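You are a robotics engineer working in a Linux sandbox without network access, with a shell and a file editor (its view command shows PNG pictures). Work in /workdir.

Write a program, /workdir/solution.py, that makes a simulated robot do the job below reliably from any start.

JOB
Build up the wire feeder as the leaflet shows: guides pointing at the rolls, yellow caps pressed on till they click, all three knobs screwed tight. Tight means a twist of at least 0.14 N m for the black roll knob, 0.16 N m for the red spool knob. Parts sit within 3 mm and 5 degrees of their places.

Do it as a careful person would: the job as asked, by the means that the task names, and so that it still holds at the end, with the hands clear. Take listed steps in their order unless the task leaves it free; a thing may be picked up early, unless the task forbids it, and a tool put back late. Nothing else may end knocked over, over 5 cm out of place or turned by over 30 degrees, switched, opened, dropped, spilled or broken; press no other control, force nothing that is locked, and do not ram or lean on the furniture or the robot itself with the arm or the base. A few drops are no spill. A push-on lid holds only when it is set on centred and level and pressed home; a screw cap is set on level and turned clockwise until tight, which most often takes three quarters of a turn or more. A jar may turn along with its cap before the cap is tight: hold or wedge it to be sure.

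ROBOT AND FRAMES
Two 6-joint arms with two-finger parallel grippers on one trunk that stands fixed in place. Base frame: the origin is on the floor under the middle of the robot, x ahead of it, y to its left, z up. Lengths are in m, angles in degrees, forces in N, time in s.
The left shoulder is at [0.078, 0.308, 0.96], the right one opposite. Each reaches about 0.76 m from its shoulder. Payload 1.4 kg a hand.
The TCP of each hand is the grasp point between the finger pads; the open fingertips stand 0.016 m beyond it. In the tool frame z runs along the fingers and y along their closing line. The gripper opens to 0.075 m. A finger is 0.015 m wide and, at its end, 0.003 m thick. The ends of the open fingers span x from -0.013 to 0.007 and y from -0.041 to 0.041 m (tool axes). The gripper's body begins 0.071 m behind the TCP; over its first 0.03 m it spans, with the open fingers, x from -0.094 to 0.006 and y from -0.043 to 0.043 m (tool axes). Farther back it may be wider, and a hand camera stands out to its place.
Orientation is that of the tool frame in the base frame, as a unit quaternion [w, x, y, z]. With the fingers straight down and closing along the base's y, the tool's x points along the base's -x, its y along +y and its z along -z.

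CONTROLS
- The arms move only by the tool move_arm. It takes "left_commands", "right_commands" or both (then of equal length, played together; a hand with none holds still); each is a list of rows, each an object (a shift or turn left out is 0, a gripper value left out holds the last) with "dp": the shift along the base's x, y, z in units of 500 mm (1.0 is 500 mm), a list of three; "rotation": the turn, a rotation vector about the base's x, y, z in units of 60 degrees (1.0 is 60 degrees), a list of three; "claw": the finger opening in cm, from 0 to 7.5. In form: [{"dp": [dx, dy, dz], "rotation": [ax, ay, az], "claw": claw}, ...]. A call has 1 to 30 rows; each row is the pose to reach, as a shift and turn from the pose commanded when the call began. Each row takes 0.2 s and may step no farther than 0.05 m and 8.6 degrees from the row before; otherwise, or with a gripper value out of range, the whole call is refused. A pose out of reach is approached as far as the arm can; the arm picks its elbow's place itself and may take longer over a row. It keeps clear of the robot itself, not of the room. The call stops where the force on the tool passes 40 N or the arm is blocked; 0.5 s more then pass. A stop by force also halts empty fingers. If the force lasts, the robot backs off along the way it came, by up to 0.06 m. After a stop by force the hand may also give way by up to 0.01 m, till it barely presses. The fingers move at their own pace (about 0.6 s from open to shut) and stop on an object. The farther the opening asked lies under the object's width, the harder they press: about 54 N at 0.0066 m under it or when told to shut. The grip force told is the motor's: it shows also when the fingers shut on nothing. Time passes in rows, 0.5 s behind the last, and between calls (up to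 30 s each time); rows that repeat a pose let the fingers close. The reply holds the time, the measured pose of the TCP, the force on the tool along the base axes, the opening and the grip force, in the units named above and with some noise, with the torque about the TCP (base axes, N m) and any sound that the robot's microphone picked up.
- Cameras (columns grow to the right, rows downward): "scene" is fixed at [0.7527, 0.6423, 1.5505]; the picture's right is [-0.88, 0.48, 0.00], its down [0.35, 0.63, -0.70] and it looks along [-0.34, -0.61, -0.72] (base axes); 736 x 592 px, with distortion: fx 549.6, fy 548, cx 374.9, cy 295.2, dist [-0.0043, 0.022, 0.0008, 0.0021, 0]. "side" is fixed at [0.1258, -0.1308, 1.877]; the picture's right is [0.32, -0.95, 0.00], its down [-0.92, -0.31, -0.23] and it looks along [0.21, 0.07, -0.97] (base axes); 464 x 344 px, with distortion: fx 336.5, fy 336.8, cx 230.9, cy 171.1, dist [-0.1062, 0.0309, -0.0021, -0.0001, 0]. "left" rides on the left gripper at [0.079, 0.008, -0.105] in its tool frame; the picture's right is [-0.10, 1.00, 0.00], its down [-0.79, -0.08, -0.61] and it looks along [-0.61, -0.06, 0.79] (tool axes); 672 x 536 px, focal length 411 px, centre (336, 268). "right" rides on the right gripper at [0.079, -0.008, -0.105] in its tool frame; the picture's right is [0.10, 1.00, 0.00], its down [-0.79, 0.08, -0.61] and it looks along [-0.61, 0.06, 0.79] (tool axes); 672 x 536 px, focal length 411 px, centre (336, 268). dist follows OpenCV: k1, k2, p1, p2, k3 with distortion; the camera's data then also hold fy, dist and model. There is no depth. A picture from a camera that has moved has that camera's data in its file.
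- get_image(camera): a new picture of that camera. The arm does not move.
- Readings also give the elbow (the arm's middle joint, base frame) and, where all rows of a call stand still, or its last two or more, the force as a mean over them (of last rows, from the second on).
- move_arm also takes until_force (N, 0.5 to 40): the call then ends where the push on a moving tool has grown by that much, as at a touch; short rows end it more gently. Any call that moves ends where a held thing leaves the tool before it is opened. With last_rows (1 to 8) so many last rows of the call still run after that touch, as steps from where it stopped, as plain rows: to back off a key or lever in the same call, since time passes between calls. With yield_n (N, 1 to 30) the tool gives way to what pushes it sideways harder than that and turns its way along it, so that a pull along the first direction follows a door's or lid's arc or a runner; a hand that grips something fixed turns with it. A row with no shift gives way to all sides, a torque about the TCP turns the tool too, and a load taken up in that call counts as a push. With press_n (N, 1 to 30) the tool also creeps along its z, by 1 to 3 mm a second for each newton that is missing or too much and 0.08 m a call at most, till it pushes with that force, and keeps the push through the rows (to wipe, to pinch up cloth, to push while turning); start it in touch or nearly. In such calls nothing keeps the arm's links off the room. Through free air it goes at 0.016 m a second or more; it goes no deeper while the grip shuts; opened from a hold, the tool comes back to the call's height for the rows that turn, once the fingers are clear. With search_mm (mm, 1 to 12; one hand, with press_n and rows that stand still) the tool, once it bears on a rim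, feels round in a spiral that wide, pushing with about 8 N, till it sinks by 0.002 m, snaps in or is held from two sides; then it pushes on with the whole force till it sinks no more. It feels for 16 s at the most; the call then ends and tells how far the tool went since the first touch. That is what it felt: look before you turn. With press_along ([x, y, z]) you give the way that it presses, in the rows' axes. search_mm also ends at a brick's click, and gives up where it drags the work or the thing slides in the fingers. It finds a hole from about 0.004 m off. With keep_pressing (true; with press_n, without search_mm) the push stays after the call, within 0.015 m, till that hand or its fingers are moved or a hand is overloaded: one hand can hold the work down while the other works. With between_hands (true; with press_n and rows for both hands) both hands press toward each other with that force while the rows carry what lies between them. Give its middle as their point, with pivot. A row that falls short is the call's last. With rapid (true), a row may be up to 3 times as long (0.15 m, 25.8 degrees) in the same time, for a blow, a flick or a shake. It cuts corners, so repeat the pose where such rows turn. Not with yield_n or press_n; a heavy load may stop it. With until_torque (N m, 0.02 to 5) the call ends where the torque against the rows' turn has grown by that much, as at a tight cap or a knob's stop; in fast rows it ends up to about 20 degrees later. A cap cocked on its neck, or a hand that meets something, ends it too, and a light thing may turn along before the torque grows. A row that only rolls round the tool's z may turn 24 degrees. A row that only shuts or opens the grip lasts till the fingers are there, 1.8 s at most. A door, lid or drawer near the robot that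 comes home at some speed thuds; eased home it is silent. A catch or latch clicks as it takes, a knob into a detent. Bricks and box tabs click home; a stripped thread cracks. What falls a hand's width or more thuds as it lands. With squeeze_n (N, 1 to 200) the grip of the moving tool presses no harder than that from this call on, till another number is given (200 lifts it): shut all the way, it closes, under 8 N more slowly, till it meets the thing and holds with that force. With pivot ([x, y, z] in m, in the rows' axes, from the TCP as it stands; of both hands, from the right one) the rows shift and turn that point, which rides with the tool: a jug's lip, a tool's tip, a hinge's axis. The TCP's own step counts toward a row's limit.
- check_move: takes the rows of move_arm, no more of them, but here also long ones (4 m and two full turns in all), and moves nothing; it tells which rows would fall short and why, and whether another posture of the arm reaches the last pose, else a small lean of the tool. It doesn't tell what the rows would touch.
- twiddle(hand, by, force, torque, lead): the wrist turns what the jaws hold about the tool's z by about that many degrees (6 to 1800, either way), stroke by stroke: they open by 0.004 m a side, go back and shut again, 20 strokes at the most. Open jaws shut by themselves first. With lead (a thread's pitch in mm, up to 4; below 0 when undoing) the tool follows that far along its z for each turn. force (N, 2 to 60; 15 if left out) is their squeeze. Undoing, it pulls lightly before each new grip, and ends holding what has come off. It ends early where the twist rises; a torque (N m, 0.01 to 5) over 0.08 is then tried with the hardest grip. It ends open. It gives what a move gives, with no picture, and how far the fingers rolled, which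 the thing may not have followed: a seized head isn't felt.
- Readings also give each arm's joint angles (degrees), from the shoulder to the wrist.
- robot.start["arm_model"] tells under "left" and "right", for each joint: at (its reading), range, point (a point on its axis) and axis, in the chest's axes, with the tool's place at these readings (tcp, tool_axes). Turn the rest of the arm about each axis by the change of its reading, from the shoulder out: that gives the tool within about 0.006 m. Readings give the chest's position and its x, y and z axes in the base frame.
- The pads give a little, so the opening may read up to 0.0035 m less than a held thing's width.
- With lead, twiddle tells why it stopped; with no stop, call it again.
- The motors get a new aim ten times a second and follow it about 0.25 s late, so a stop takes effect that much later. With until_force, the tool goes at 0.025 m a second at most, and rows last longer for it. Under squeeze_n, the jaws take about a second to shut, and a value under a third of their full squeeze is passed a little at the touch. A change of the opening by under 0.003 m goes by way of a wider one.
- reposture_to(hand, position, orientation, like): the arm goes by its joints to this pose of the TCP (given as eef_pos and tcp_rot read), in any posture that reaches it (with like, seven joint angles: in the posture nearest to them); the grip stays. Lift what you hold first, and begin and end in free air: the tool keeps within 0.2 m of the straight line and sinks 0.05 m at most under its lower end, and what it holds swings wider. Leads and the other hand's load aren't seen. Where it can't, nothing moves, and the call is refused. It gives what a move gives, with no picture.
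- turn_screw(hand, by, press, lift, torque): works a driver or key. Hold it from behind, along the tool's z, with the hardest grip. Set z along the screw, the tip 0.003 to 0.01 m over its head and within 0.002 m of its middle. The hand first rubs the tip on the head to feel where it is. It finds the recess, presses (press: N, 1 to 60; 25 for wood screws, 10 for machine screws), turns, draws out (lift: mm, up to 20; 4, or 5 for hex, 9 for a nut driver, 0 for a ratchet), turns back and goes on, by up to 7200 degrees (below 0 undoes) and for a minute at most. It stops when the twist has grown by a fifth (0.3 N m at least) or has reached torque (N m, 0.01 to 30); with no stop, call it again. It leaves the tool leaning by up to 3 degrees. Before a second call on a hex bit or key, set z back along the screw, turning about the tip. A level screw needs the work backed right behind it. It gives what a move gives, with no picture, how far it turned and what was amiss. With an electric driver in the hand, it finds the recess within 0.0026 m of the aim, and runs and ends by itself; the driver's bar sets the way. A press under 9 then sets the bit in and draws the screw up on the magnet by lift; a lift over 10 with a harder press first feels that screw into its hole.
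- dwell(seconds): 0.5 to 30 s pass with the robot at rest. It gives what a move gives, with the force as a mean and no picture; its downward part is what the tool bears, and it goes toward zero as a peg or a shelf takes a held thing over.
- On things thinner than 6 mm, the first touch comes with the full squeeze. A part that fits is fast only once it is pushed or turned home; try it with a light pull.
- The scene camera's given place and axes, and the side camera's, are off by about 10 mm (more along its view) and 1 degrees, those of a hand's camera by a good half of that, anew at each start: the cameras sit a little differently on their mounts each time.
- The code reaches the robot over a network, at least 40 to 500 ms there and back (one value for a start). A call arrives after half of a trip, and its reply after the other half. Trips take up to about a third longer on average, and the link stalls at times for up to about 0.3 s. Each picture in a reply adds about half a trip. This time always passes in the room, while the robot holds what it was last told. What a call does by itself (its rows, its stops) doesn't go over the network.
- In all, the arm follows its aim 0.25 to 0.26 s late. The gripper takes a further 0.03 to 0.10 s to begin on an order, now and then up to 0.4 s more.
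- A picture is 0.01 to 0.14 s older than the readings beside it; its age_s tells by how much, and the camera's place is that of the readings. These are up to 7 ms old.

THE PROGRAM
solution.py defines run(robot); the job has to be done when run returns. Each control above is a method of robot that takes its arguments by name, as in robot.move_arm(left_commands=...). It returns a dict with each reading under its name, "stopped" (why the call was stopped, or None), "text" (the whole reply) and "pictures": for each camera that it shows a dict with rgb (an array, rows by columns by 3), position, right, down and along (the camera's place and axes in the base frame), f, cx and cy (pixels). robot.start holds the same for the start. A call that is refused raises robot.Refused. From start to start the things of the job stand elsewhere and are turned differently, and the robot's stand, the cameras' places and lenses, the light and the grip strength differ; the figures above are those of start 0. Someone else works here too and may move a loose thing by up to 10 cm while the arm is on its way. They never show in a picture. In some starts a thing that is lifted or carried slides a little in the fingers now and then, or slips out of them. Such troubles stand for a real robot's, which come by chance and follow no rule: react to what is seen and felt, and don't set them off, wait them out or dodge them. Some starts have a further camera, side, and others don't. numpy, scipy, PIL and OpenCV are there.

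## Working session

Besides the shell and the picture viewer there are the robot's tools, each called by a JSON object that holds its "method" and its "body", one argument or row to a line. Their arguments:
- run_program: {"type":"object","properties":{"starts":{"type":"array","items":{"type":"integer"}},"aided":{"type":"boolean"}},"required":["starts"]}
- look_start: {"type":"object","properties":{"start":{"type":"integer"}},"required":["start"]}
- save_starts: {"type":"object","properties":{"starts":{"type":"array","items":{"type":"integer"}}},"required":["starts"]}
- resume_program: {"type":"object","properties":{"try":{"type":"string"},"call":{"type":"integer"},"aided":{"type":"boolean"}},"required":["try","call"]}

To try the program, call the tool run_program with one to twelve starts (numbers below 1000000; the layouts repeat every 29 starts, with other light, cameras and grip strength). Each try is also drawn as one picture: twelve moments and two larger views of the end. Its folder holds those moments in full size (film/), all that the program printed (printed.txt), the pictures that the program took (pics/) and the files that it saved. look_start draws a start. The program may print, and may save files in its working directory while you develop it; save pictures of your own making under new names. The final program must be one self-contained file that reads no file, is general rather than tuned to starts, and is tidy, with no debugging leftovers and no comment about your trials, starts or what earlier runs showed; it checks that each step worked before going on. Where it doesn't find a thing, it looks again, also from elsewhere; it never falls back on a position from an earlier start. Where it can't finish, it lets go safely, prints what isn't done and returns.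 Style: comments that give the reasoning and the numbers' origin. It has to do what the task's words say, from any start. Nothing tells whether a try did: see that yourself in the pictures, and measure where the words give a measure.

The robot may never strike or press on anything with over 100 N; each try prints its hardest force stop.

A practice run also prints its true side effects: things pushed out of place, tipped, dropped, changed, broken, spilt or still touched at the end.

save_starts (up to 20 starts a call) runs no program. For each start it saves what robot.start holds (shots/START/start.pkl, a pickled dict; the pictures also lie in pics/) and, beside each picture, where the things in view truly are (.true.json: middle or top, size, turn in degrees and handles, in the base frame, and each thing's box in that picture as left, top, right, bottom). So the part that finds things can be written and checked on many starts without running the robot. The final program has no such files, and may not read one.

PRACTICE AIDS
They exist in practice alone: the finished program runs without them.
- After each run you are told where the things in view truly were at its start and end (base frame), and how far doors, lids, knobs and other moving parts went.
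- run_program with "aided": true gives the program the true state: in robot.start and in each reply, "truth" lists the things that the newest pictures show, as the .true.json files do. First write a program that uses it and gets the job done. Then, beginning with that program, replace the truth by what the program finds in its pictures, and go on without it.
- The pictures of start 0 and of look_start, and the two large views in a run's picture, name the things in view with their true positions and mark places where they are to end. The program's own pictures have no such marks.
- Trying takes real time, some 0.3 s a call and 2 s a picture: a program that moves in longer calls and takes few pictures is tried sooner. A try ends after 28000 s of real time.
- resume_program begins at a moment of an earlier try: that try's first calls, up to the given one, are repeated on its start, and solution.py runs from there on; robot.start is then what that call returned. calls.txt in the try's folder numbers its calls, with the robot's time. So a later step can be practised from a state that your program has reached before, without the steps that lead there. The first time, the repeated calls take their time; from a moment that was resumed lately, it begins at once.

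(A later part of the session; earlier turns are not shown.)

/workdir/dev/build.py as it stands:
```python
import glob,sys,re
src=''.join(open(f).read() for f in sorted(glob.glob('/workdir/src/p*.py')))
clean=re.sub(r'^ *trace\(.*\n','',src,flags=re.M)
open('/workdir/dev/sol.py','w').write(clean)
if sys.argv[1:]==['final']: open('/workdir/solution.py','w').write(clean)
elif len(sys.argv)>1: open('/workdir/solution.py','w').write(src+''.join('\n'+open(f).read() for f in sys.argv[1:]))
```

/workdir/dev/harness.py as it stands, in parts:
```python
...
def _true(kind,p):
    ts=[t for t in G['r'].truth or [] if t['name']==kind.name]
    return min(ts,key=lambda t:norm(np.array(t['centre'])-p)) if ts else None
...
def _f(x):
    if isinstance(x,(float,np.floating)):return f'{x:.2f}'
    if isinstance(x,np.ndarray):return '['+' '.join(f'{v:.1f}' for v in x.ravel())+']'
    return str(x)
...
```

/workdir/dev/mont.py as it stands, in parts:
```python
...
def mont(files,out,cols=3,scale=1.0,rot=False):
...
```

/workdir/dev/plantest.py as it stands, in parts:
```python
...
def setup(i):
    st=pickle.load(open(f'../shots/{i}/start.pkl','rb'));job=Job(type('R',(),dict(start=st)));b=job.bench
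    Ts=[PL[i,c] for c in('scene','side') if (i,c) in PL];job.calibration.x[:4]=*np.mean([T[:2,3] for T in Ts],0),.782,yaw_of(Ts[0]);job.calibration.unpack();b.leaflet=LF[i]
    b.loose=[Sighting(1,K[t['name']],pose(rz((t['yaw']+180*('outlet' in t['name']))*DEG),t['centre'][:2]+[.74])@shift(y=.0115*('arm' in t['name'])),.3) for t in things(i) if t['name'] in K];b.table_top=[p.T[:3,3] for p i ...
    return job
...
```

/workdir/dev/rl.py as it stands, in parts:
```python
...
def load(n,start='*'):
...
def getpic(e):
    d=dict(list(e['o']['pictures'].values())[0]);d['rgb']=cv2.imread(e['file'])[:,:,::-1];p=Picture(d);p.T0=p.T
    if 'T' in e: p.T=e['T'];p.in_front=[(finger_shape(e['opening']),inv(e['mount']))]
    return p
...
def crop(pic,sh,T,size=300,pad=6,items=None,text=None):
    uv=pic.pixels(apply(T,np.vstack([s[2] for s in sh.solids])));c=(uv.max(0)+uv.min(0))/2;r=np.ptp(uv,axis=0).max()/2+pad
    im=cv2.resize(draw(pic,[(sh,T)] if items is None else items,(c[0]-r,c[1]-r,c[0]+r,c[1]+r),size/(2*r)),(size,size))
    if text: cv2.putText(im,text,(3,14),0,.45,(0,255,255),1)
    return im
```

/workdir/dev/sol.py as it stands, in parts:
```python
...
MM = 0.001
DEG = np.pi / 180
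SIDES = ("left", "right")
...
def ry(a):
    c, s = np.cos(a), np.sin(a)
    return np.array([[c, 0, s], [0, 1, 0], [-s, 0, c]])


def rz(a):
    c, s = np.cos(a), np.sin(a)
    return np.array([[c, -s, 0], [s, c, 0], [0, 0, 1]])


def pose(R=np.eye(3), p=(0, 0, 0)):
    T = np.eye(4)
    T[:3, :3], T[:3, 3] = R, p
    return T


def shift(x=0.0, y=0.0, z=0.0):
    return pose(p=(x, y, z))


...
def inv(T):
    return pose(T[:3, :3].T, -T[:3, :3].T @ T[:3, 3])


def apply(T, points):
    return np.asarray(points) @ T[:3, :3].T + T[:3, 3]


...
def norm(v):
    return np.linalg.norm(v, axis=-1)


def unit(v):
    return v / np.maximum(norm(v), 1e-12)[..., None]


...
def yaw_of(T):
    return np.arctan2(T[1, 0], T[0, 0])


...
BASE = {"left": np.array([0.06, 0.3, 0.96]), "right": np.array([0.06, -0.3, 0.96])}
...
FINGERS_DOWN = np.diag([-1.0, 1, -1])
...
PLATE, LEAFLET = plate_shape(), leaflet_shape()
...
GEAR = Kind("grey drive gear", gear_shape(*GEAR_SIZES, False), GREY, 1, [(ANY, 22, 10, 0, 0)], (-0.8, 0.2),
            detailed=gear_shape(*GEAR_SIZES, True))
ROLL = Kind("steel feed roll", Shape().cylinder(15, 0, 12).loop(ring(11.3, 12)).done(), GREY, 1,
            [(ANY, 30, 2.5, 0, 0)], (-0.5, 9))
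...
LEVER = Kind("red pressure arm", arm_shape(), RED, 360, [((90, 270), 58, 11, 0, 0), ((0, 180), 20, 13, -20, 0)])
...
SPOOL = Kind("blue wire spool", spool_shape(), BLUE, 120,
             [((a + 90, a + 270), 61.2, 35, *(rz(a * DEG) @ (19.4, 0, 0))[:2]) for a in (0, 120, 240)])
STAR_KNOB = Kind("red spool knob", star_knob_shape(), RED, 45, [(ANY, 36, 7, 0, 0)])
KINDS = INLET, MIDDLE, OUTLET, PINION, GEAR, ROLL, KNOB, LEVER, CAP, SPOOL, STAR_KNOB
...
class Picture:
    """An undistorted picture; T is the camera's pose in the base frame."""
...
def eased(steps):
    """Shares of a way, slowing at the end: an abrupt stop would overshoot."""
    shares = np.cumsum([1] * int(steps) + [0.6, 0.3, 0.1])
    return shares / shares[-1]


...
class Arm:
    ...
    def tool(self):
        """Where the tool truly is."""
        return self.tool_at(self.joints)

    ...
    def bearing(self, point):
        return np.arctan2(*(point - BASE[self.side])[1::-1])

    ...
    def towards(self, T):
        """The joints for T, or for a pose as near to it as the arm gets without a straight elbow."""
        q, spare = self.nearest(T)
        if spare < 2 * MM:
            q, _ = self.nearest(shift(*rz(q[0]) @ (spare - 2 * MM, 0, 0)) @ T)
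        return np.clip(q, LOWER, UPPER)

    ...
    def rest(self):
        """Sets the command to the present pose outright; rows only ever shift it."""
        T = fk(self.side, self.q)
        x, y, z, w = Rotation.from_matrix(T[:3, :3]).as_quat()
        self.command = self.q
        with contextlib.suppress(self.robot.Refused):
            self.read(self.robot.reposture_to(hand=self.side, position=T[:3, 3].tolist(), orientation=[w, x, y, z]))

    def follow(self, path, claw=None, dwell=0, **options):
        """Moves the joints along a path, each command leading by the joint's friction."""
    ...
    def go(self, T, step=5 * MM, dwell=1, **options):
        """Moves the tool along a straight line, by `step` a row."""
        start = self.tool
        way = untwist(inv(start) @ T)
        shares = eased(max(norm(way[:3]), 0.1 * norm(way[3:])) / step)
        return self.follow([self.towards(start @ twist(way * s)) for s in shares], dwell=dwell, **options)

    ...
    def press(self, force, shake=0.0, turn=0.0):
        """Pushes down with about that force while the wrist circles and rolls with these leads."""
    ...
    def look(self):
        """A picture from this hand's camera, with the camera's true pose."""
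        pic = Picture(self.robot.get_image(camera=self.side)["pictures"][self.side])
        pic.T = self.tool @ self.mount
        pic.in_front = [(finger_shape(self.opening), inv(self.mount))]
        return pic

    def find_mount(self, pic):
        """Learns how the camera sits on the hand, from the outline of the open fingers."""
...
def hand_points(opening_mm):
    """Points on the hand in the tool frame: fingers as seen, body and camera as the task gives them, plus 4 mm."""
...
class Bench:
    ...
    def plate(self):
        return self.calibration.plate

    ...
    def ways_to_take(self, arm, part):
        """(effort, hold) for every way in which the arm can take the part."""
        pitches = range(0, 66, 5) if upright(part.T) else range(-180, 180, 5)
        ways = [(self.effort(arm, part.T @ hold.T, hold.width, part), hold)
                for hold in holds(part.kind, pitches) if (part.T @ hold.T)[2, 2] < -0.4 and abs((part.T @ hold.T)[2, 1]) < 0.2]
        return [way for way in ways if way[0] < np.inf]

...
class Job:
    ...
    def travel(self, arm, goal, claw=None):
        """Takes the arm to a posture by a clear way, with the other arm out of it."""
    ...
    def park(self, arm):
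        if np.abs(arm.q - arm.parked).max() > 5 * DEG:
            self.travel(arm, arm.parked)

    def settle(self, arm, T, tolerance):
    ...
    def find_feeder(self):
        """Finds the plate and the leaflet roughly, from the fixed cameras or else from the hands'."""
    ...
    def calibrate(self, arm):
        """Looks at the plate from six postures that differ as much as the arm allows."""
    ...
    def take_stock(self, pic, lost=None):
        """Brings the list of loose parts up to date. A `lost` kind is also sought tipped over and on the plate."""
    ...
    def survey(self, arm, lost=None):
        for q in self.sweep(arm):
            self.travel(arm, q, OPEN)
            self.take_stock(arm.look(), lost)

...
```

```bash
cd /workdir/runs; grep -v "settle" 015_start6/out.txt | awk '/move green/{f=1} f' | sed -e 's/lead \[[^]]*\]//' -e 's/tz [-0-9.]*//' | cut -c1-150 | head -48; echo; grep -v "settle" 015_start9/out.txt | awk '/move black/{f++} f==2' | sed -e 's/lead \[[^]]*\]//' -e 's/tz [-0-9.]*//' | cut -c1-150 | head -40; tail -8 015_start11/out.txt
```

```text
164s c68 p27 move green middle guide left 0.51 5 14.00 True [437.1 46.5 780.0]
169s c70 p28 pick [-4.6 -2.6 3.0 0.3 -0.3 -0.7]
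175s c73 p28 shut 13.00 14.00 [-0.2 0.9 0.4 0.4 0.2 -0.4]
184s c76 p29 held 0.75 [0.7 0.4 -0.5 0.5 0.1 0.9]
184s c76 p29 align 0.87 485 [0.5 0.5 0.4]
184s c76 p29 over [1.4 -2.7 10.8 -0.4 -0.4 0.6] F [0.1 0.1 1.2]   true z17 y90 t0
186s c78 p30 held 0.71 [0.4 -0.3 -0.6 0.0 0.0 -0.4]
186s c78 p30 align 0.87 508 [-0.9 0.2 0.1]
186s c78 p30 over [-4.7 -1.9 6.6 0.9 -0.2 -0.6] F [-2.6 1.1 0.7]   true z13 y89 t1
189s c80 p31 held 0.68 [-0.1 0.1 -0.0 -0.2 0.3 0.2]
189s c80 p31 align 0.88 487 [0.8 -0.7 0.3]
189s c80 p31 over [2.0 -2.0 11.0 0.1 -0.2 0.1] F [-1.0 0.0 -2.6]   true z18 y89 t0
191s c81 p31 peck [0.3 -0.2 -0.9 1.1 -0.9 0.1] F [-1.1 1.2 1.9]   true z6 y89 t1 [0.0 0.0]
194s c82 p31 peck [0.8 -0.0 -1.3 1.0 -0.9 0.0] F [-1.9 1.2 3.0]   true z5 y89 t1 [-0.1 0.0]
196s c83 p31 peck [1.2 -0.1 -1.5 0.9 -0.9 0.1] F [-0.6 -0.3 2.7]   true z5 y89 t1 [0.3 0.2]
196s c84 p32 held 0.76 [-2.2 0.2 2.1 0.2 0.7 -0.3]
196s c84 p32 align 0.86 474 [-0.9 1.0 0.0]
199s c85 p32 peck [-0.6 -0.9 1.7 1.2 -0.9 -0.2] F [-5.0 2.6 4.7]   true z7 y89 t1 [-0.2 -0.4]
202s c86 p32 peck [0.5 0.2 1.7 1.0 -1.0 -0.2] F [-2.7 1.9 5.3]   true z7 y89 t1 [-0.2 0.0]
204s c87 p32 peck [-0.2 -0.7 1.9 1.1 -0.9 -0.1] F [-5.2 3.3 4.7]   true z7 y89 t1 [-1.2 -0.1]
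204s c88 p33 held 0.73 [-1.0 0.4 0.8 -0.1 0.7 0.9]
204s c88 p33 align 0.86 476 [0.5 -0.5 0.1]
207s c89 p33 peck [0.6 0.1 2.6 1.5 -1.3 0.7] F [-2.9 3.1 5.0]   true z7 y89 t1 [-0.7 -0.4]
209s c90 p33 peck [0.7 -0.1 2.7 1.5 -1.3 0.7] F [-2.1 0.9 5.9]   true z7 y89 t1 [-0.4 -0.2]
212s c91 p33 peck [0.3 0.5 2.8 1.6 -1.5 0.7] F [-4.9 3.4 4.7]   true z7 y89 t1 [0.3 0.8]
212s c92 p34 held 0.79 [-0.2 -0.4 -0.0 -0.7 0.4 -0.7]
212s c92 p34 align 0.87 473 [0.5 0.1 0.1]
214s c93 p34 peck [0.2 1.1 2.9 2.4 -1.7 -0.1] F [-4.7 3.5 4.4]   true z7 y89 t1 [-0.1 1.2]
217s c94 p34 peck [0.8 0.5 2.8 2.3 -1.4 -0.0] F [-1.6 1.1 5.4]   true z7 y89 t1 [-0.7 0.4]
220s c95 p34 peck [1.8 0.6 2.7 2.1 -1.5 -0.0] F [-4.4 3.5 5.7]   true z7 y89 t1 [0.9 0.1]
220s c96 p35 held 0.74 [0.4 -0.1 -0.5 -0.2 0.4 -0.0]
220s c96 p35 align 0.88 470 [-0.4 -0.2 0.1]
222s c97 p35 peck [1.2 -0.7 2.4 2.7 -1.5 -0.1] F [-0.9 0.7 6.1]   true z7 y89 t1 [-0.7 -0.9]
225s c98 p35 peck [-0.2 -1.4 2.1 3.0 -1.7 -0.2] F [-4.8 2.9 4.9]   true z7 y89 t1 [-0.5 0.2]
227s c99 p35 peck [0.2 -1.0 2.3 2.9 -1.9 -0.3] F [-1.7 2.0 6.3]   true z7 y89 t1 [-1.0 -0.2]
227s c100 p36 held 0.77 [-0.7 0.1 0.6 0.2 0.1 0.0]
227s c100 p36 align 0.86 473 [0.8 1.1 0.1]
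230s c101 p36 peck [0.7 1.8 3.2 2.7 -1.9 0.1] F [-3.6 2.7 4.5]   true z7 y89 t1 [-0.2 0.5]
232s c102 p36 peck [0.5 0.6 3.2 2.8 -1.8 0.0] F [-4.9 3.3 4.9]   true z7 y89 t1 [0.2 0.4]
235s c103 p36 peck [1.0 0.3 3.0 2.7 -1.5 0.1] F [-5.3 3.6 5.0]   true z7 y89 t1 [-0.7 -0.1]
235s c104 p37 held 0.74 [-0.1 -0.0 0.0 -0.3 0.2 0.2]
235s c104 p37 align 0.87 470 [-0.6 -0.6 -0.0]
238s c105 p37 peck [0.7 2.3 3.1 3.1 -2.3 0.2] F [-2.5 2.5 6.1]   true z7 y89 t1 [0.8 1.5]
240s c106 p37 peck [-0.8 1.1 3.0 3.5 -1.9 0.2] F [-2.0 2.3 6.0]   true z7 y89 t1 [-1.3 1.5]
243s c107 p37 peck [0.3 1.2 3.0 3.2 -1.9 0.3] F [-3.9 2.5 4.6]   true z7 y89 t1 [1.3 0.8]
243s c108 p38 held 0.77 [-0.3 -0.1 0.3 -0.3 0.1 -0.3]
243s c108 p38 align 0.87 470 [0.0 -0.9 -0.0]
245s c109 p38 peck [1.0 0.0 3.2 3.3 -1.8 -0.3] F [-3.0 1.5 6.3]   true z7 y89 t1 [0.3 -0.3]

756s c295 p61 move black roll knob left 2.49 30 26.00 True [430.6 -147.4 798.2]
771s c298 p62 pick [2.8 -0.5 -1.0 -0.1 0.4 -0.5]
777s c301 p62 shut 24.80 26.00 [-1.3 1.2 2.1 0.2 -0.0 0.1]
787s c305 p63 held 0.79 [-0.8 -0.3 0.0 0.2 0.4 0.1]
787s c305 p63 align 0.89 313 [-0.6 0.5 -1.7]
787s c305 p63 over [-2.9 -1.1 7.5 0.7 -0.1 -0.4] F [0.3 -0.6 1.4]   true z39 y70 t0
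789s c307 p64 held 0.84 [0.2 0.0 -0.1 0.0 -0.1 -0.0]
789s c307 p64 align 0.93 290 [-0.1 -0.3 1.8]
789s c307 p64 over [2.9 -0.7 14.4 -0.7 -0.2 -0.3] F [2.6 -3.9 -1.3]   true z45 y70 t1
792s c308 p64 peck [0.0 0.7 0.4 0.5 -0.3 0.0] F [-0.2 -1.0 5.3]   true z31 y70 t1 [0.0 0.0]
794s c309 p64 peck [-1.2 -1.4 0.2 0.6 0.1 -0.3] F [-0.4 0.2 6.0]   true z31 y69 t0 [-0.0 0.1]
797s c310 p64 peck [-1.0 0.2 -0.0 0.5 -0.2 0.2] F [-1.2 1.4 5.3]   true z31 y70 t0 [0.0 0.1]
797s c311 p65 held 0.80 [-0.2 -0.0 0.1 -0.1 -0.0 0.0]
797s c311 p65 align 0.91 251 [-0.6 -0.7 -0.4]
799s c312 p65 peck [-0.4 -0.6 0.3 0.3 -0.1 0.0] F [-2.0 1.7 4.5]   true z31 y70 t0 [-0.2 -0.0]
802s c313 p65 peck [-0.6 0.6 -0.0 0.3 -0.4 0.2] F [-2.9 1.7 5.1]   true z31 y70 t1 [0.3 0.6]
805s c314 p65 peck [-0.2 -0.9 0.5 0.2 0.0 -0.2] F [-3.3 2.9 3.3]   true z31 y69 t0 [-0.6 0.8]
805s c315 p66 held 0.79 [0.1 -0.0 -0.0 -0.0 -0.1 0.0]
805s c315 p66 align 0.90 259 [-0.1 0.5 -0.8]
807s c316 p66 peck [-0.3 1.6 -0.5 0.2 -0.5 0.3] F [-3.1 3.0 5.0]   true z31 y70 t1 [0.8 0.5]
810s c317 p66 peck [-0.1 -0.5 -0.6 0.1 0.2 -0.3] F [-4.0 3.8 3.8]   true z31 y69 t0 [0.2 -0.2]
813s c318 p66 peck [-0.0 2.3 -1.1 0.1 -0.5 0.4] F [-1.0 0.0 3.7]   true z31 y70 t1 [1.2 1.6]
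813s c319 p67 held 0.81 [-0.2 -0.0 0.1 -0.1 0.1 -0.0]
813s c319 p67 align 0.93 239 [-0.4 -0.6 0.7]
815s c320 p67 peck [-0.2 1.6 0.1 0.2 -0.5 -0.1] F [-3.0 3.4 3.7]   true z31 y70 t1 [1.6 1.2]
818s c321 p67 peck [3.9 -0.1 -0.9 -0.7 0.0 -0.4] F [-2.5 1.8 3.0]   true z30 y69 t2 [0.4 -1.2]
820s c322 p67 peck [-1.2 0.4 -0.0 0.3 -0.0 0.1] F [-2.8 2.5 4.9]   true z31 y69 t1 [-0.0 0.7]
820s c323 p68 held 0.79 [0.4 0.1 -0.2 0.0 -0.5 -0.0]
820s c323 p68 align 0.94 249 [0.3 0.1 -0.3]
823s c324 p68 peck [-0.0 -2.3 -0.0 -0.3 0.6 -0.5] F [-3.4 3.7 3.9]   true z31 y69 t1 [-1.3 0.4]
826s c325 p68 peck [-0.1 1.0 -0.6 -0.3 -0.3 0.5] F [-2.6 2.5 5.2]   true z31 y69 t1 [0.4 0.7]
828s c326 p68 peck [0.4 -2.1 -0.2 -0.3 0.7 -0.5] F [-5.9 6.4 2.9]   true z31 y69 t1 [-1.2 -0.7]
828s c327 p69 held 0.83 [-0.3 -0.1 0.1 -0.1 0.1 -0.1]
828s c327 p69 align 0.91 255 [-0.3 0.6 -0.3]
831s c328 p69 peck [-0.8 -1.4 -0.4 -0.0 0.6 0.1] F [-5.3 4.7 2.5]   true z31 y69 t1 [-0.4 -1.2]
834s c329 p69 peck [-1.0 2.0 -1.1 -0.1 -0.0 0.5] F [-0.9 1.2 5.4]   true z31 y69 t1 [1.7 -0.5]
836s c330 p69 peck [-1.3 -1.9 -1.0 -0.1 0.8 -0.6] F [-4.0 2.8 4.3]   true z31 y69 t1 [0.3 -0.3]
836s c331 p70 held 0.80 [0.1 0.0 -0.0 -0.0 -0.0 0.1]
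836s c331 p70 align 0.92 239 [0.8 -0.4 0.7]
839s c332 p70 peck [0.2 2.5 0.1 -0.4 -0.2 0.6] F [-2.0 3.1 4.2]   true z31 y69 t1 [1.6 1.3]
410s c160 p45 move grey drive gear right 0.60 10 22.00 True [432.4 -30.2 782.0]
419s c162 p46 pick [0.2 -1.4 0.5 0.1 0.5 0.0]
419s c162 p46 settle [0.6 3.4 -0.1 0.4 -0.1 -0.2]
421s c163 p46 settle [-0.2 -0.5 1.0 1.5 -0.4 -0.1]
424s c164 p46 settle [1.2 1.5 -0.1 -0.0 0.2 -0.3]
425s c165 p46 shut 20.90 22.00 [0.8 0.4 0.8 -0.0 0.0 -0.3]
grey drive gear: the part has left the fingers
fitted 5 real 615 cpu 59
```

```bash
cd /workdir/dev; cat > t.py <<'E'
from rl import *; from mont import mont
K={k.name:k for k in KINDS}
ims=[]
for st,idx in ((6,(31,32,35)),(9,(64,65,68))):
    L,P=load(15,st)
    for i in idx:
        e=P[i];pic=getpic(e)
        # held after check
        H=next(x['H'] for x in L[e['i']:] if x.get('tag')=='where');Pp=next(x['P'] for x in L[e['i']:] if x.get('tag')=='where')
        v=inv(e['mount'])@H
        ims.append(crop(pic,K[e['load']].shape,v,440,45,items=[(K[e['load']].shape,v),(PLATE,inv(pic.T)@e['plate'])],text=f'{st} p{i}'))
mont(ims,'../v/a.png',3)
L,P=load(15,11)
for e in L[-6:]:
    if e['kind']!='note': print(e['o']['text'][:900]);print(e['kw'].keys(),len(e['kw'].get('right_commands',[])))
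E
python t.py
```

```text
t: 425.2
left_eef_pos: [0.1651, 0.4531, 1.0506]
left_tcp_rot: [0.075, -0.466, 0.88, 0.042]
left_wrist_force: [1.5, 1.0, 0.9]
left_torque: [0.04, -0.04, -0.04]
left_gripper_width: 0.0341
left_gripper_force: 0.1
left_joint angles: [-55.4, -15.6, 0.0, 100.7, 85.0, 90.2, 0.5]
left_elbow: [0.0311, 0.258, 1.2141]
right_eef_pos: [0.3194, -0.0197, 0.7668]
right_tcp_rot: [0.045, -0.356, 0.933, 0.024]
right_wrist_force: [-0.9, -0.2, 0.9]
right_torque: [0.04, -0.03, 0.03]
right_gripper_width: 0.0209
right_gripper_force: 53.4
right_joint angles: [46.6, 41.8, 0.0, 97.5, 34.9, 89.8, 4.8]
right_elbow: [0.1951, -0.158, 1.1571]
right joints allow a turn about the tool's z of: [110.0, -120.0]
chest position: [-0.0001, -0.0002, 0.9602]
chest axes: [[1.0, 0.0, 0.0], [0.0, 1.0, 0.0], [0.0, 0.0, 1.0]]
dict_keys(['right_commands', 'squeeze_n']) 1
t: 427.2
left_eef_pos: [0.1653, 0.4529, 1.0504]
left_tcp_rot: [0.075, -0.466, 0.88, 0.042]
left_wrist_force: [0.5, 0.8, 1.0]
left_torque: [-0.02, -0.04, -0.01]
left_gripper_width: 0.0341
left_gripper_force: 0.0
left_joint angles: [-55.4, -15.6, 0.0, 100.7, 85.1, 90.2, 0.5]
left_elbow: [0.0311, 0.258, 1.2141]
right_eef_pos: [0.3203, -0.0179, 0.7824]
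right_tcp_rot: [0.048, -0.357, 0.932, 0.025]
right_wrist_force: [0.6, 0.0, -2.3]
right_torque: [0.06, -0.04, 0.0]
right_gripper_width: 0.0
right_gripper_force: 40.6
right_joint angles: [46.7, 40.0, 0.0, 96.4, 37.5, 89.8, 4.8]
right_elbow: [0.1899, -0.1618, 1.1619]
right joints allow a turn about the tool's z of: [110.0, -120.0]
chest position: [-0.0001, -0.0002, 0.9602]
chest axes: [[1.0, 0.0, 0.0], [0.0, 1.0, 0.0], [0.0, 0.0, 1.0]]
dict_keys(['right_commands']) 6
taken
dict_keys(['camera']) 0
```

View /workdir/v/a.png

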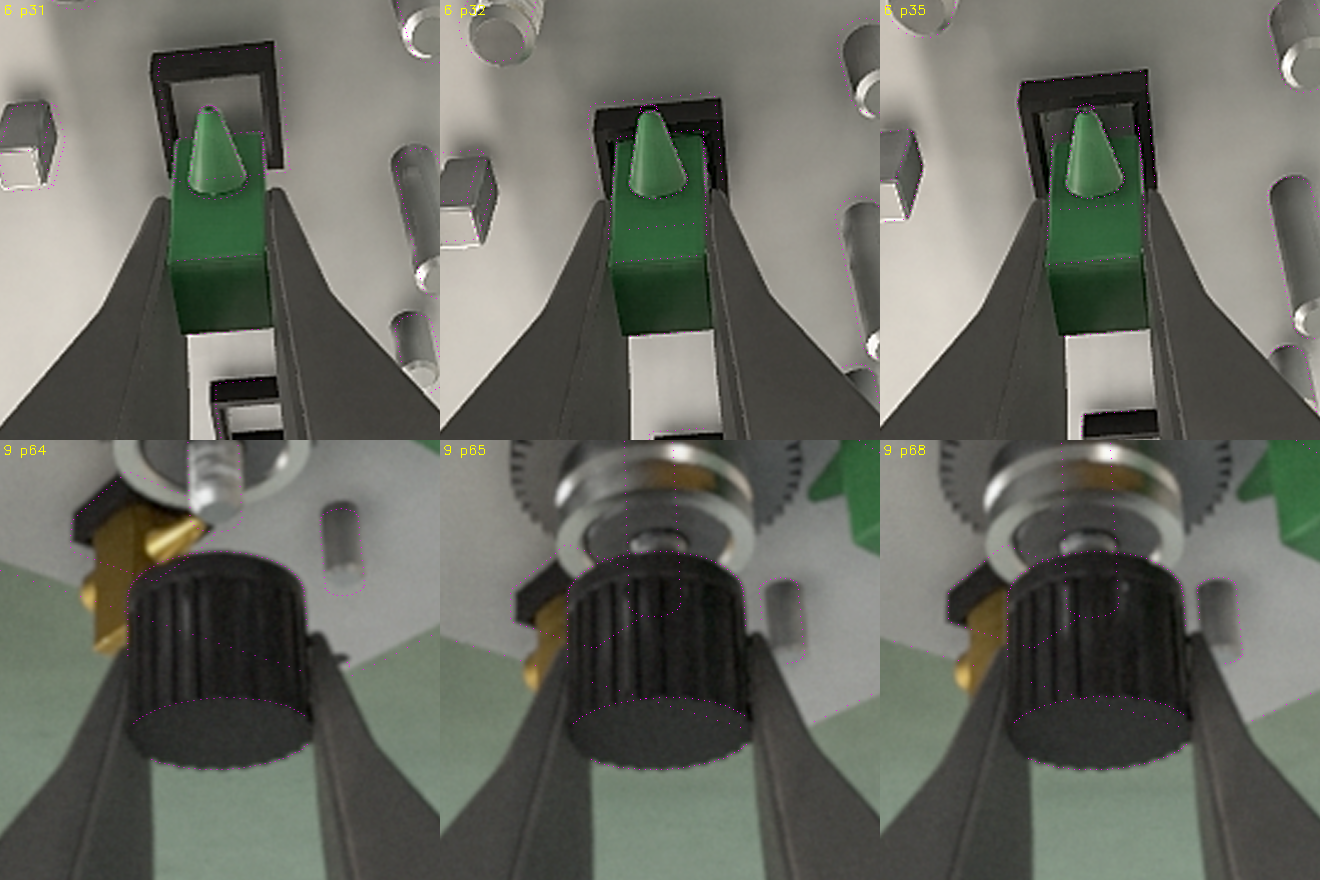

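```bash
cd /workdir/dev
cat > t.py <<'E'
from rl import *
import sys
K={k.name:k for k in KINDS}
rows=[]
for st in (1,6,9,11):
    L,P=load(15,st);look=None;last={}
    for e in L:
        if e.get('tag')=='look': look=e
        if e.get('tag')=='sent': tool=e['tool']
        if e.get('tag')=='where' and e['what'] in('slide','pressed','cap'):
            cam=(tool@look['mount'])[:3,3];ray=unit(e['P'][:3,3]-cam)
            truez=e['t']['foot_top_z'][0]-.782+look['plate'][2,3]
            d=(e['P'][:3,3]-np.r_[e['T'][:2,3],truez])*1e3;side=unit(np.cross(ray,(0,0,1)));up=np.cross(side,ray)
            last[e['part'],round(e['T'][1,3],3)]=(e['part'],st,look['side'],np.degrees(np.arccos(-ray[2])),d@ray,d@side,d@up)
    rows+=last.values()
for r in sorted(rows): print('%-20s %2d %-5s view %2.0f  ray %5.1f side %5.1f up %5.1f'%r)
E
python t.py
cat > t2.py <<'E'
from plantest import *
for i,name in ((2,'white'),(4,'red pr'),(20,'red pr'),(22,'red pr'),(22,'blue'),(10,'steel'),(10,'red sp'),(14,'red sp'),(27,'red sp'),(15,'grey'),(17,'grey'),(28,'brass pi'),(14,'red pr'),(17,'red pr')):
    job=setup(i);b=job.bench
    for p in b.loose:
        if p.kind.name.startswith(name):
            print(i,'plate',b.plate[:2,3]*1e3,p.kind.name,p.T[:2,3]*1e3,round(yaw_of(p.T)/DEG),'inplate',apply(inv(b.plate),p.T[:3,3])[:2]*1e3,'dist',[round(norm((p.T[:3,3]-BASE[s])[:2]),3) for s in SIDES],[len(b.ways_to_take(a,p)) for a in job.arms])
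print([(i,*np.round(setup(i).bench.plate[:2,3]*1e3).astype(int).tolist()) for i in range(29)])
E
python t2.py
```

```text
black roll knob       1 left  view 54  ray   3.6 side   2.3 up  -0.8
black roll knob       1 right view 38  ray   3.2 side  -0.2 up  -0.5
black roll knob       9 right view 49  ray   2.8 side   0.1 up   0.0
blue wire spool       1 left  view 35  ray  -0.6 side   0.0 up  -0.1
brass outlet guide    1 right view 29  ray  -0.7 side   0.2 up   0.0
brass outlet guide    9 right view 35  ray  -0.6 side  -0.2 up   0.4
brass outlet guide   11 right view 37  ray  -0.4 side   0.4 up  -0.3
brass pinion          1 right view 50  ray  -0.7 side  -1.1 up   0.1
brass pinion          9 right view 53  ray  -1.1 side   0.1 up   0.3
brass pinion         11 left  view 36  ray  -1.1 side   0.2 up  -0.5
green middle guide    1 left  view 51  ray  -0.6 side   1.9 up   0.9
green middle guide    9 left  view 56  ray  -1.6 side  -0.1 up  -0.5
green middle guide   11 left  view 38  ray   0.1 side   0.4 up  -0.7
grey drive gear       1 right view 36  ray   0.3 side  -0.6 up   1.2
grey drive gear       1 right view 37  ray   0.5 side  -0.9 up   0.8
grey drive gear       9 right view 39  ray  -0.8 side  -0.7 up   0.9
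grey drive gear       9 right view 53  ray  -1.0 side  -0.1 up   0.3
grey drive gear      11 left  view 37  ray  -0.8 side   0.4 up  -0.4
red pressure arm      1 right view 29  ray   0.4 side  -0.4 up  -0.1
red pressure arm      1 right view 49  ray  -0.6 side  -0.9 up   0.6
red spool knob        1 right view 56  ray   2.1 side   0.2 up   1.7
steel feed roll       1 right view 39  ray  -0.8 side   0.0 up  -0.8
steel feed roll       1 right view 56  ray  -0.6 side  -1.3 up  -0.3
steel feed roll       9 left  view 60  ray  -1.5 side   1.1 up   0.1
steel feed roll       9 right view 41  ray  -0.8 side   0.5 up   0.2
white inlet guide     1 left  view 38  ray  -2.1 side  -0.3 up  -0.7
white inlet guide     6 left  view 26  ray  -1.3 side  -1.2 up  -0.9
white inlet guide     9 left  view 43  ray  -2.0 side   1.0 up  -0.5
white inlet guide    11 left  view 36  ray  -1.9 side   0.4 up  -0.6
yellow pivot cap      1 left  view 60  ray   3.4 side   1.4 up  -1.0
yellow pivot cap      1 right view 43  ray   3.0 side   0.8 up  -0.4
2 plate [536.47  62.71] white inlet guide [443. 234.] 142 inplate [-172.22  -91.75] dist [np.float64(0.389), np.float64(0.657)] [0, 0]
4 plate [554.32  -9.69] red pressure arm [664.5 145.2] -89 inplate [-157.45  106.49] dist [np.float64(0.624), np.float64(0.751)] [0, 0]
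4 plate [554.32  -9.69] red pressure arm [ 732.59 -463.4 ] 97 inplate [449.38 188.92] dist [np.float64(1.017), np.float64(0.692)] [0, 0]
20 plate [532.55  -3.27] red pressure arm [735.92 239.18] -37 inplate [-241.59  204.41] dist [np.float64(0.679), np.float64(0.865)] [0, 0]
20 plate [532.55  -3.27] red pressure arm [ 482.69 -269.34] 22 inplate [265.85 -50.99] dist [np.float64(0.709), np.float64(0.424)] [0, 24]
22 plate [489.53  42.  ] red pressure arm [552.45 383.7 ] 48 inplate [-341.99   61.34] dist [np.float64(0.5), np.float64(0.843)] [22, 0]
22 plate [489.53  42.  ] red pressure arm [629.84  89.41] -43 inplate [-48.06 140.09] dist [np.float64(0.608), np.float64(0.69)] [0, 0]
22 plate [489.53  42.  ] blue wire spool [795. 378.] -129 inplate [-337.41  303.91] dist [np.float64(0.739), np.float64(1.0)] [0, 0]
10 plate [449.24 345.72] steel feed roll [261. 588.] 25 inplate [-304.63   36.55] dist [np.float64(0.351), np.float64(0.91)] [133, 0]
10 plate [449.24 345.72] steel feed roll [724. 256.] -122 inplate [257.   132.26] dist [np.float64(0.665), np.float64(0.866)] [0, 0]
10 plate [449.24 345.72] red spool knob [726.  62.] -115 inplate [396.34  -2.74] dist [np.float64(0.707), np.float64(0.758)] [0, 0]
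14 plate [533.28   4.2 ] red spool knob [ 775. -385.] -152 inplate [389.52 241.19] dist [np.float64(0.99), np.float64(0.72)] [0, 0]
27 plate [546.89 -93.44] red spool knob [ 732. -472.] 108 inplate [379.77 182.63] dist [np.float64(1.024), np.float64(0.694)] [0, 0]
15 plate [493.16   2.27] grey drive gear [632.  12.] -83 inplate [-10.07 138.81] dist [np.float64(0.64), np.float64(0.652)] [0, 0]
15 plate [493.16   2.27] grey drive gear [637. -71.] -14 inplate [ 72.92 144.02] dist [np.float64(0.686), np.float64(0.621)] [0, 1]
17 plate [499.04 -93.32] grey drive gear [672. -81.] 28 inplate [-11.53 173.01] dist [np.float64(0.721), np.float64(0.65)] [0, 0]
17 plate [499.04 -93.32] grey drive gear [ 668. -437.] -139 inplate [344.44 167.39] dist [np.float64(0.955), np.float64(0.623)] [0, 24]
28 plate [540.41 101.81] brass pinion [448. 163.] -87 inplate [-61.15 -92.44] dist [np.float64(0.411), np.float64(0.604)] [0, 0]
14 plate [533.28   4.2 ] red pressure arm [582.6  263.41] 7 inplate [-259.15   49.67] dist [np.float64(0.524), np.float64(0.768)] [23, 0]
14 plate [533.28   4.2 ] red pressure arm [ 582.53 -286.8 ] 94 inplate [291.06  48.85] dist [np.float64(0.786), np.float64(0.523)] [0, 24]
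17 plate [499.04 -93.32] red pressure arm [485.27 412.01] -134 inplate [-505.39  -11.47] dist [np.float64(0.44), np.float64(0.829)] [20, 0]
17 plate [499.04 -93.32] red pressure arm [ 381.86 -236.58] -25 inplate [ 142.72 -117.84] dist [np.float64(0.626), np.float64(0.328)] [4, 14]
[(0, 499, -40), (1, 460, -43), (2, 536, 63), (3, 464, -98), (4, 554, -10), (5, 499, -63), (6, 453, 109), (7, 465, -107), (8, 502, 37), (9, 455, -36), (10, 449, 346), (11, 436, 32), (12, 455, -89), (13, 500, -48), (14, 533, 4), (15, 493, 2), (16, 511, -54), (17, 499, -93), (18, 471, -74), (19, 504, 78), (20, 533, -3), (21, 451, -61), (22, 490, 42), (23, 560, -99), (24, 534, -105), (25, 484, -52), (26, 453, -105), (27, 547, -93), (28, 540, 102)]
```

```bash
cd /workdir/dev; cat > e4.py <<'E'
def begin(self,sides):
    for arm in self.arms:
        arm.find_mount(Picture(self.robot.start["pictures"][arm.side]));arm.rest();self.park(arm)
    self.find_feeder();self.workers=[]
    for arm in self.arms:
        if arm.side in sides and self.calibrate(arm): self.workers.append(arm);self.survey(arm)
TIP=np.array([5,0,16.4])*MM
def drag(self,arm,part,off,pitch,roll,way,sink):
    b=arm.bearing(part.T[:3,3]);R=rz(b)@ry(-pitch*DEG)@FINGERS_DOWN@rz(roll*DEG)
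    p=apply(part.T,(0,0,part.kind.height))+rz(b)@(off*MM,0,0)
    T=pose(R,p-R@TIP)
    self.travel(arm,arm.towards(shift(z=25*MM)@T),0)
    new=[n for n in self.take_stock(arm.look()) if n.kind is part.kind and norm(n.middle-part.middle)<.02]
    t0=_true(part.kind,part.middle)
    if new: T=shift(*(new[0].T-part.T)[:3,3])@T;part=new[0]
    self.settle(arm,shift(z=15*MM)@T,2.5*MM)
    arm.go(shift(z=-sink*MM)@T,4*MM);d0=(arm.tool-T)[:3,3]/MM;F0=np.array(arm.reply[arm.side+'_wrist_force'])
    w=rz(b)@np.r_[way,0]*MM;G_=shift(*w)@T
    arm.follow([arm.towards(shift(*(w*s-(0,0,sink*MM)))@T) for s in eased(norm(w)/(6*MM))],dwell=1)
    d1=(arm.tool-G_)[:3,3]/MM;F1=np.array(arm.reply[arm.side+'_wrist_force'])
    arm.go(shift(z=30*MM)@arm.tool)
    self.take_stock(arm.look());t1=_true(part.kind,part.middle+w/2)
    print(part.kind.name,'off',off,'pitch',pitch,'roll',roll,'sink',sink,'way',way,'moved',_f(rz(-b)@(np.array(t1['centre'])-t0['centre'])*1e3),'yaw',t1['yaw']-t0['yaw'],'tilt',t1['tilt'],'seen',len(new),'d',_f(rz(-b)@d0),_f(rz(-b)@d1),'F',_f(F0),_f(F1),file=G['out'],flush=True)
def work(self):
    kn=[t for t in self.robot.start['truth'] if t['name']=='red spool knob'][0]['centre'];L,R_=self.arms
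    def part(kind,arm,far=True): return max((p for p in self.bench.loose if p.kind is kind and norm((p.middle-BASE[arm.side])[:2])<.75),key=lambda p:norm((p.middle-BASE[arm.side])[:2])*(1 if far else -1))
    if abs(kn[0]-.684)<.003:   # start 9: touch
        begin(self,['left']);arm=L;b=22*DEG
        for roll,pitch in [(0,30),(0,45),(0,52),(0,60),(0,70),(0,82),(45,70),(90,82),(90,72),(90,62),(112,80),(-45,70),(-90,72)]:
            R=rz(b)@ry(-pitch*DEG)@FINGERS_DOWN@rz(roll*DEG);low=(hand_points(0)@R[2]).min()
            T=pose(R,np.r_[(BASE['left']+rz(b)@(.44+.24*np.sin(pitch*DEG),0,0))[:2],self.bench.table-low])
            self.travel(arm,arm.towards(shift(z=15*MM)@T),0)
            arm.go(shift(z=-40*MM)@T,4*MM,dwell=2)
            print('touch',roll,pitch,'model',_f(-(hand_points(0)@arm.tool[2,:3]).min()/MM),'true',_f((arm.tool[2,3]-self.bench.table)/MM),'down',np.round(-arm.tool[2,:3],3).tolist(),'F',arm.reply['left_wrist_force'],file=G['out'],flush=True)
            if pitch in(70,72): self.robot.get_image(camera='scene')
            arm.go(shift(z=30*MM)@T,10*MM)
    elif abs(kn[0]-.775)<.003:  # start 14
        begin(self,['right']);arm=R_
        for kind,off,pitch,roll,way,sink in [(STAR_KNOB,0,55,90,(-40,0),12),(STAR_KNOB,-9,55,-90,(-40,0),12),(STAR_KNOB,22,50,-90,(-40,0),15),(LEVER,0,35,0,(40,0),12),(LEVER,0,45,90,(40,0),20),(LEVER,0,45,90,(-40,0),20),(ROLL,0,20,0,(0,-30),15)]:
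            drag(self,arm,part(kind,arm,kind is STAR_KNOB),off,pitch,roll,way,sink)
    elif self.robot.start['truth'] and any(t['name']=='blue wire spool' and abs(t['centre'][0]-.795)<.003 for t in self.robot.start['truth']):  # start 22
        begin(self,['left']);arm=L
        for kind,off,pitch,roll,way,sink in [(SPOOL,-40,50,90,(-40,0),20),(SPOOL,-18,50,-90,(-40,0),20),(LEVER,0,30,90,(0,50),15),(LEVER,0,30,90,(0,50),25)]:
            drag(self,arm,part(kind,arm),off,pitch,roll,way,sink)
    else:  # 17
        begin(self,['right']);arm=R_
        for kind,off,pitch,roll,way,sink in [(GEAR,0,35,90,(-40,0),12),(GEAR,0,35,-90,(-15,-50),20),(GEAR,0,35,-90,(-15,-50),20)]:
            drag(self,arm,max((p for p in self.bench.loose if p.kind is GEAR),key=lambda p:p.middle[1]),off,pitch,roll,way,sink)
Job.work=work
E
python build.py harness.py e4.py
```

```text
(no output)
```

{"method": "run_program", "body": {
  "starts": [9,14,22,17],
  "aided": true
}}

```text
start 9: the program ran to its end; ended at 194 s after 73 calls; force stops 0; side effects: none; picture: runs/016_start9/film.png
truly, at the start (base frame, m): white inlet guide middle [0.491, 0.276, 0.756], turned 95.0 degrees; green middle guide middle [0.36, 0.214, 0.756], turned 113.0 degrees; brass outlet guide middle [0.308, -0.153, 0.756], turned 95.0 degrees; brass pinion middle [0.566, -0.457, 0.75], turned -59.0 degrees; grey drive gear middle [0.312, -0.041, 0.75], turned -72.0 degrees; steel feed roll middle [0.442, 0.339, 0.746], turned 142.0 degrees; red pressure arm middle [0.331, 0.11, 0.752], turned -31.0 degrees; grey drive gear middle [0.59, -0.222, 0.75], turned 89.0 degrees; steel feed roll middle [0.397, -0.354, 0.746], turned 83.0 degrees; red pressure arm middle [0.337, -0.278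, 0.752], turned -90.0 degrees; blue wire spool middle [0.566, 0.254, 0.762], turned -180.0 degrees; black roll knob middle [0.361, 0.314, 0.751], turned 116.0 degrees; yellow pivot cap middle [0.395, 0.415, 0.748], turned 106.0 degrees; black roll knob middle [0.526, -0.533, 0.751], turned -101.0 degrees; yellow pivot cap middle [0.453, -0.491, 0.748], turned 26.0 degrees; red spool knob middle [0.684, -0.246, 0.75], turned 175.0 degrees
truly, at the end (base frame, m): white inlet guide middle [0.491, 0.276, 0.756], turned 95.0 degrees; green middle guide middle [0.36, 0.214, 0.756], turned 113.0 degrees; brass outlet guide middle [0.308, -0.153, 0.756], turned 95.0 degrees; brass pinion middle [0.566, -0.457, 0.75], turned -59.0 degrees; grey drive gear middle [0.312, -0.041, 0.75], turned -72.0 degrees; steel feed roll middle [0.442, 0.339, 0.746], turned 142.0 degrees; red pressure arm middle [0.331, 0.11, 0.752], turned -31.0 degrees; grey drive gear middle [0.59, -0.222, 0.75], turned 89.0 degrees; steel feed roll middle [0.397, -0.354, 0.746], turned 83.0 degrees; red pressure arm middle [0.337, -0.278, 0.752], turned -90.0 degrees; blue wire spool middle [0.566, 0.254, 0.762], turned -180.0 degrees; black roll knob middle [0.361, 0.314, 0.751], turned 116.0 degrees; yellow pivot cap middle [0.395, 0.415, 0.748], turned 106.0 degrees; black roll knob middle [0.526, -0.533, 0.751], turned -101.0 degrees; yellow pivot cap middle [0.453, -0.491, 0.748], turned 26.0 degrees; red spool knob middle [0.684, -0.246, 0.75], turned 175.0 degrees
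fitted 0 real 264 cpu 16

start 14: the program ran to its end; ended at 78 s after 31 calls; force stops 0; side effects: wf nut is still touched; picture: runs/016_start14/film.png
truly, at the start (base frame, m): white inlet guide middle [0.466, 0.317, 0.756], turned -95.0 degrees; green middle guide middle [0.563, 0.375, 0.756], turned -155.0 degrees; brass outlet guide middle [0.408, -0.264, 0.756], turned 140.0 degrees; brass pinion middle [0.417, -0.125, 0.75], turned 77.0 degrees; grey drive gear middle [0.419, 0.08, 0.75], turned -147.0 degrees; steel feed roll middle [0.657, 0.247, 0.746], turned -81.0 degrees; red pressure arm middle [0.584, 0.252, 0.752], turned 7.0 degrees; grey drive gear middle [0.433, -0.044, 0.75], turned 108.0 degrees; steel feed roll middle [0.659, -0.289, 0.746], turned 16.0 degrees; red pressure arm middle [0.594, -0.286, 0.752], turned 94.0 degrees; blue wire spool middle [0.683, 0.356, 0.762], turned -5.0 degrees; black roll knob middle [0.525, 0.447, 0.751], turned -95.0 degrees; yellow pivot cap middle [0.432, 0.366, 0.748], turned 165.0 degrees; black roll knob middle [0.581, -0.37, 0.751], turned 94.0 degrees; yellow pivot cap middle [0.531, -0.309, 0.748], turned 99.0 degrees; red spool knob middle [0.775, -0.385, 0.75], turned -152.0 degrees
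truly, at the end (base frame, m): white inlet guide middle [0.466, 0.317, 0.756], turned -95.0 degrees; green middle guide middle [0.563, 0.375, 0.756], turned -155.0 degrees; brass outlet guide middle [0.408, -0.264, 0.756], turned 140.0 degrees; brass pinion middle [0.417, -0.125, 0.75], turned 77.0 degrees; grey drive gear middle [0.419, 0.08, 0.75], turned -147.0 degrees; steel feed roll middle [0.657, 0.247, 0.746], turned -81.0 degrees; red pressure arm middle [0.584, 0.252, 0.752], turned 7.0 degrees; grey drive gear middle [0.433, -0.044, 0.75], turned 108.0 degrees; steel feed roll middle [0.659, -0.289, 0.746], turned 16.0 degrees; red pressure arm middle [0.594, -0.286, 0.752], turned 94.0 degrees; blue wire spool middle [0.683, 0.356, 0.762], turned -5.0 degrees; black roll knob middle [0.525, 0.447, 0.751], turned -95.0 degrees; yellow pivot cap middle [0.432, 0.366, 0.748], turned 165.0 degrees; black roll knob middle [0.581, -0.37, 0.751], turned 94.0 degrees; yellow pivot cap middle [0.531, -0.309, 0.748], turned 99.0 degrees; red spool knob middle [0.775, -0.385, 0.75], turned -152.0 degrees
Traceback (most recent call last):
  File "solution.py", line 1620, in run
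    try:_run(r)
        ~~~~^^^
  File "solution.py", line 1563, in run
    Job(robot).work()
    ~~~~~~~~~~~~~~~^^
  File "solution.py", line 1664, in work
    drag(self,arm,part(kind,arm,kind is STAR_KNOB),off,pitch,roll,way,sink)
    ~~~~^^^^^^^^^^^^^^^^^^^^^^^^^^^^^^^^^^^^^^^^^^^^^^^^^^^^^^^^^^^^^^^^^^^
  File "solution.py", line 1636, in drag
    self.travel(arm,arm.towards(shift(z=25*MM)@T),0)
    ~~~~~~~~~~~^^^^^^^^^^^^^^^^^^^^^^^^^^^^^^^^^^^^^
  File "solution.py", line 1199, in travel
    raise Setback("the arm was stopped on its way")
<run_path>.Setback: the arm was stopped on its way

fitted 0 real 121 cpu 18

start 22: the program ran to its end; ended at 165 s after 59 calls; force stops 0; side effects: none; picture: runs/016_start22/film.png
truly, at the start (base frame, m): white inlet guide middle [0.374, 0.273, 0.756], turned -9.0 degrees; green middle guide middle [0.433, 0.346, 0.756], turned -132.0 degrees; brass outlet guide middle [0.354, -0.12, 0.756], turned -97.0 degrees; brass pinion middle [0.576, -0.173, 0.75], turned -100.0 degrees; grey drive gear middle [0.384, 0.209, 0.75], turned 80.0 degrees; steel feed roll middle [0.488, 0.387, 0.746], turned -124.0 degrees; red pressure arm middle [0.561, 0.376, 0.752], turned 48.0 degrees; grey drive gear middle [0.367, 0.038, 0.75], turned -19.0 degrees; steel feed roll middle [0.426, -0.259, 0.746], turned 146.0 degrees; red pressure arm middle [0.622, 0.081, 0.752], turned -43.0 degrees; blue wire spool middle [0.795, 0.378, 0.762], turned -129.0 degrees; black roll knob middle [0.49, 0.502, 0.751], turned -101.0 degrees; yellow pivot cap middle [0.403, 0.453, 0.748], turned 36.0 degrees; black roll knob middle [0.367, -0.4, 0.751], turned 108.0 degrees; yellow pivot cap middle [0.401, -0.207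, 0.748], turned -158.0 degrees; red spool knob middle [0.504, -0.396, 0.75], turned 29.0 degrees
truly, at the end (base frame, m): white inlet guide middle [0.374, 0.273, 0.756], turned -9.0 degrees; green middle guide middle [0.433, 0.346, 0.756], turned -132.0 degrees; brass outlet guide middle [0.354, -0.12, 0.756], turned -97.0 degrees; brass pinion middle [0.576, -0.173, 0.75], turned -100.0 degrees; grey drive gear middle [0.384, 0.209, 0.75], turned 80.0 degrees; steel feed roll middle [0.488, 0.387, 0.746], turned -124.0 degrees; red pressure arm middle [0.561, 0.376, 0.752], turned 48.0 degrees; grey drive gear middle [0.367, 0.038, 0.75], turned -19.0 degrees; steel feed roll middle [0.426, -0.259, 0.746], turned 146.0 degrees; red pressure arm middle [0.664, 0.117, 0.752], turned -51.0 degrees; blue wire spool middle [0.771, 0.378, 0.762], turned -124.0 degrees; black roll knob middle [0.49, 0.502, 0.751], turned -101.0 degrees; yellow pivot cap middle [0.403, 0.453, 0.748], turned 36.0 degrees; black roll knob middle [0.367, -0.4, 0.751], turned 108.0 degrees; yellow pivot cap middle [0.401, -0.207, 0.748], turned -158.0 degrees; red spool knob middle [0.504, -0.396, 0.75], turned 29.0 degrees
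fitted 0 real 242 cpu 18

start 17: the program ran to its end; ended at 131 s after 54 calls; force stops 0; side effects: none; picture: runs/016_start17/film.png
truly, at the start (base frame, m): white inlet guide middle [0.383, -0.002, 0.756], turned -98.0 degrees; green middle guide middle [0.385, 0.118, 0.756], turned -71.0 degrees; brass outlet guide middle [0.413, -0.335, 0.756], turned -144.0 degrees; brass pinion middle [0.493, -0.314, 0.75], turned 67.0 degrees; grey drive gear middle [0.672, -0.081, 0.75], turned 28.0 degrees; steel feed roll middle [0.433, 0.183, 0.746], turned 48.0 degrees; red pressure arm middle [0.477, 0.42, 0.752], turned -134.0 degrees; grey drive gear middle [0.668, -0.437, 0.75], turned -139.0 degrees; steel feed roll middle [0.484, -0.388, 0.746], turned 105.0 degrees; red pressure arm middle [0.377, -0.247, 0.752], turned -25.0 degrees; blue wire spool middle [0.539, 0.197, 0.762], turned 78.0 degrees; black roll knob middle [0.412, 0.307, 0.751], turned -69.0 degrees; yellow pivot cap middle [0.364, 0.189, 0.748], turned 43.0 degrees; black roll knob middle [0.455, -0.527, 0.751], turned 89.0 degrees; yellow pivot cap middle [0.536, -0.522, 0.748], turned -166.0 degrees; red spool knob middle [0.424, -0.422, 0.75], turned 58.0 degrees
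truly, at the end (base frame, m): white inlet guide middle [0.383, -0.002, 0.756], turned -98.0 degrees; green middle guide middle [0.385, 0.118, 0.756], turned -71.0 degrees; brass outlet guide middle [0.413, -0.335, 0.756], turned -144.0 degrees; brass pinion middle [0.493, -0.314, 0.75], turned 67.0 degrees; grey drive gear middle [0.7, -0.106, 0.75], turned 32.0 degrees; steel feed roll middle [0.433, 0.183, 0.746], turned 48.0 degrees; red pressure arm middle [0.477, 0.42, 0.752], turned -134.0 degrees; grey drive gear middle [0.668, -0.437, 0.75], turned -139.0 degrees; steel feed roll middle [0.484, -0.388, 0.746], turned 105.0 degrees; red pressure arm middle [0.377, -0.247, 0.752], turned -25.0 degrees; blue wire spool middle [0.539, 0.197, 0.762], turned 78.0 degrees; black roll knob middle [0.412, 0.307, 0.751], turned -69.0 degrees; yellow pivot cap middle [0.364, 0.189, 0.748], turned 43.0 degrees; black roll knob middle [0.455, -0.527, 0.751], turned 89.0 degrees; yellow pivot cap middle [0.536, -0.522, 0.748], turned -166.0 degrees; red spool knob middle [0.424, -0.422, 0.75], turned 58.0 degrees
fitted 0 real 196 cpu 17
```

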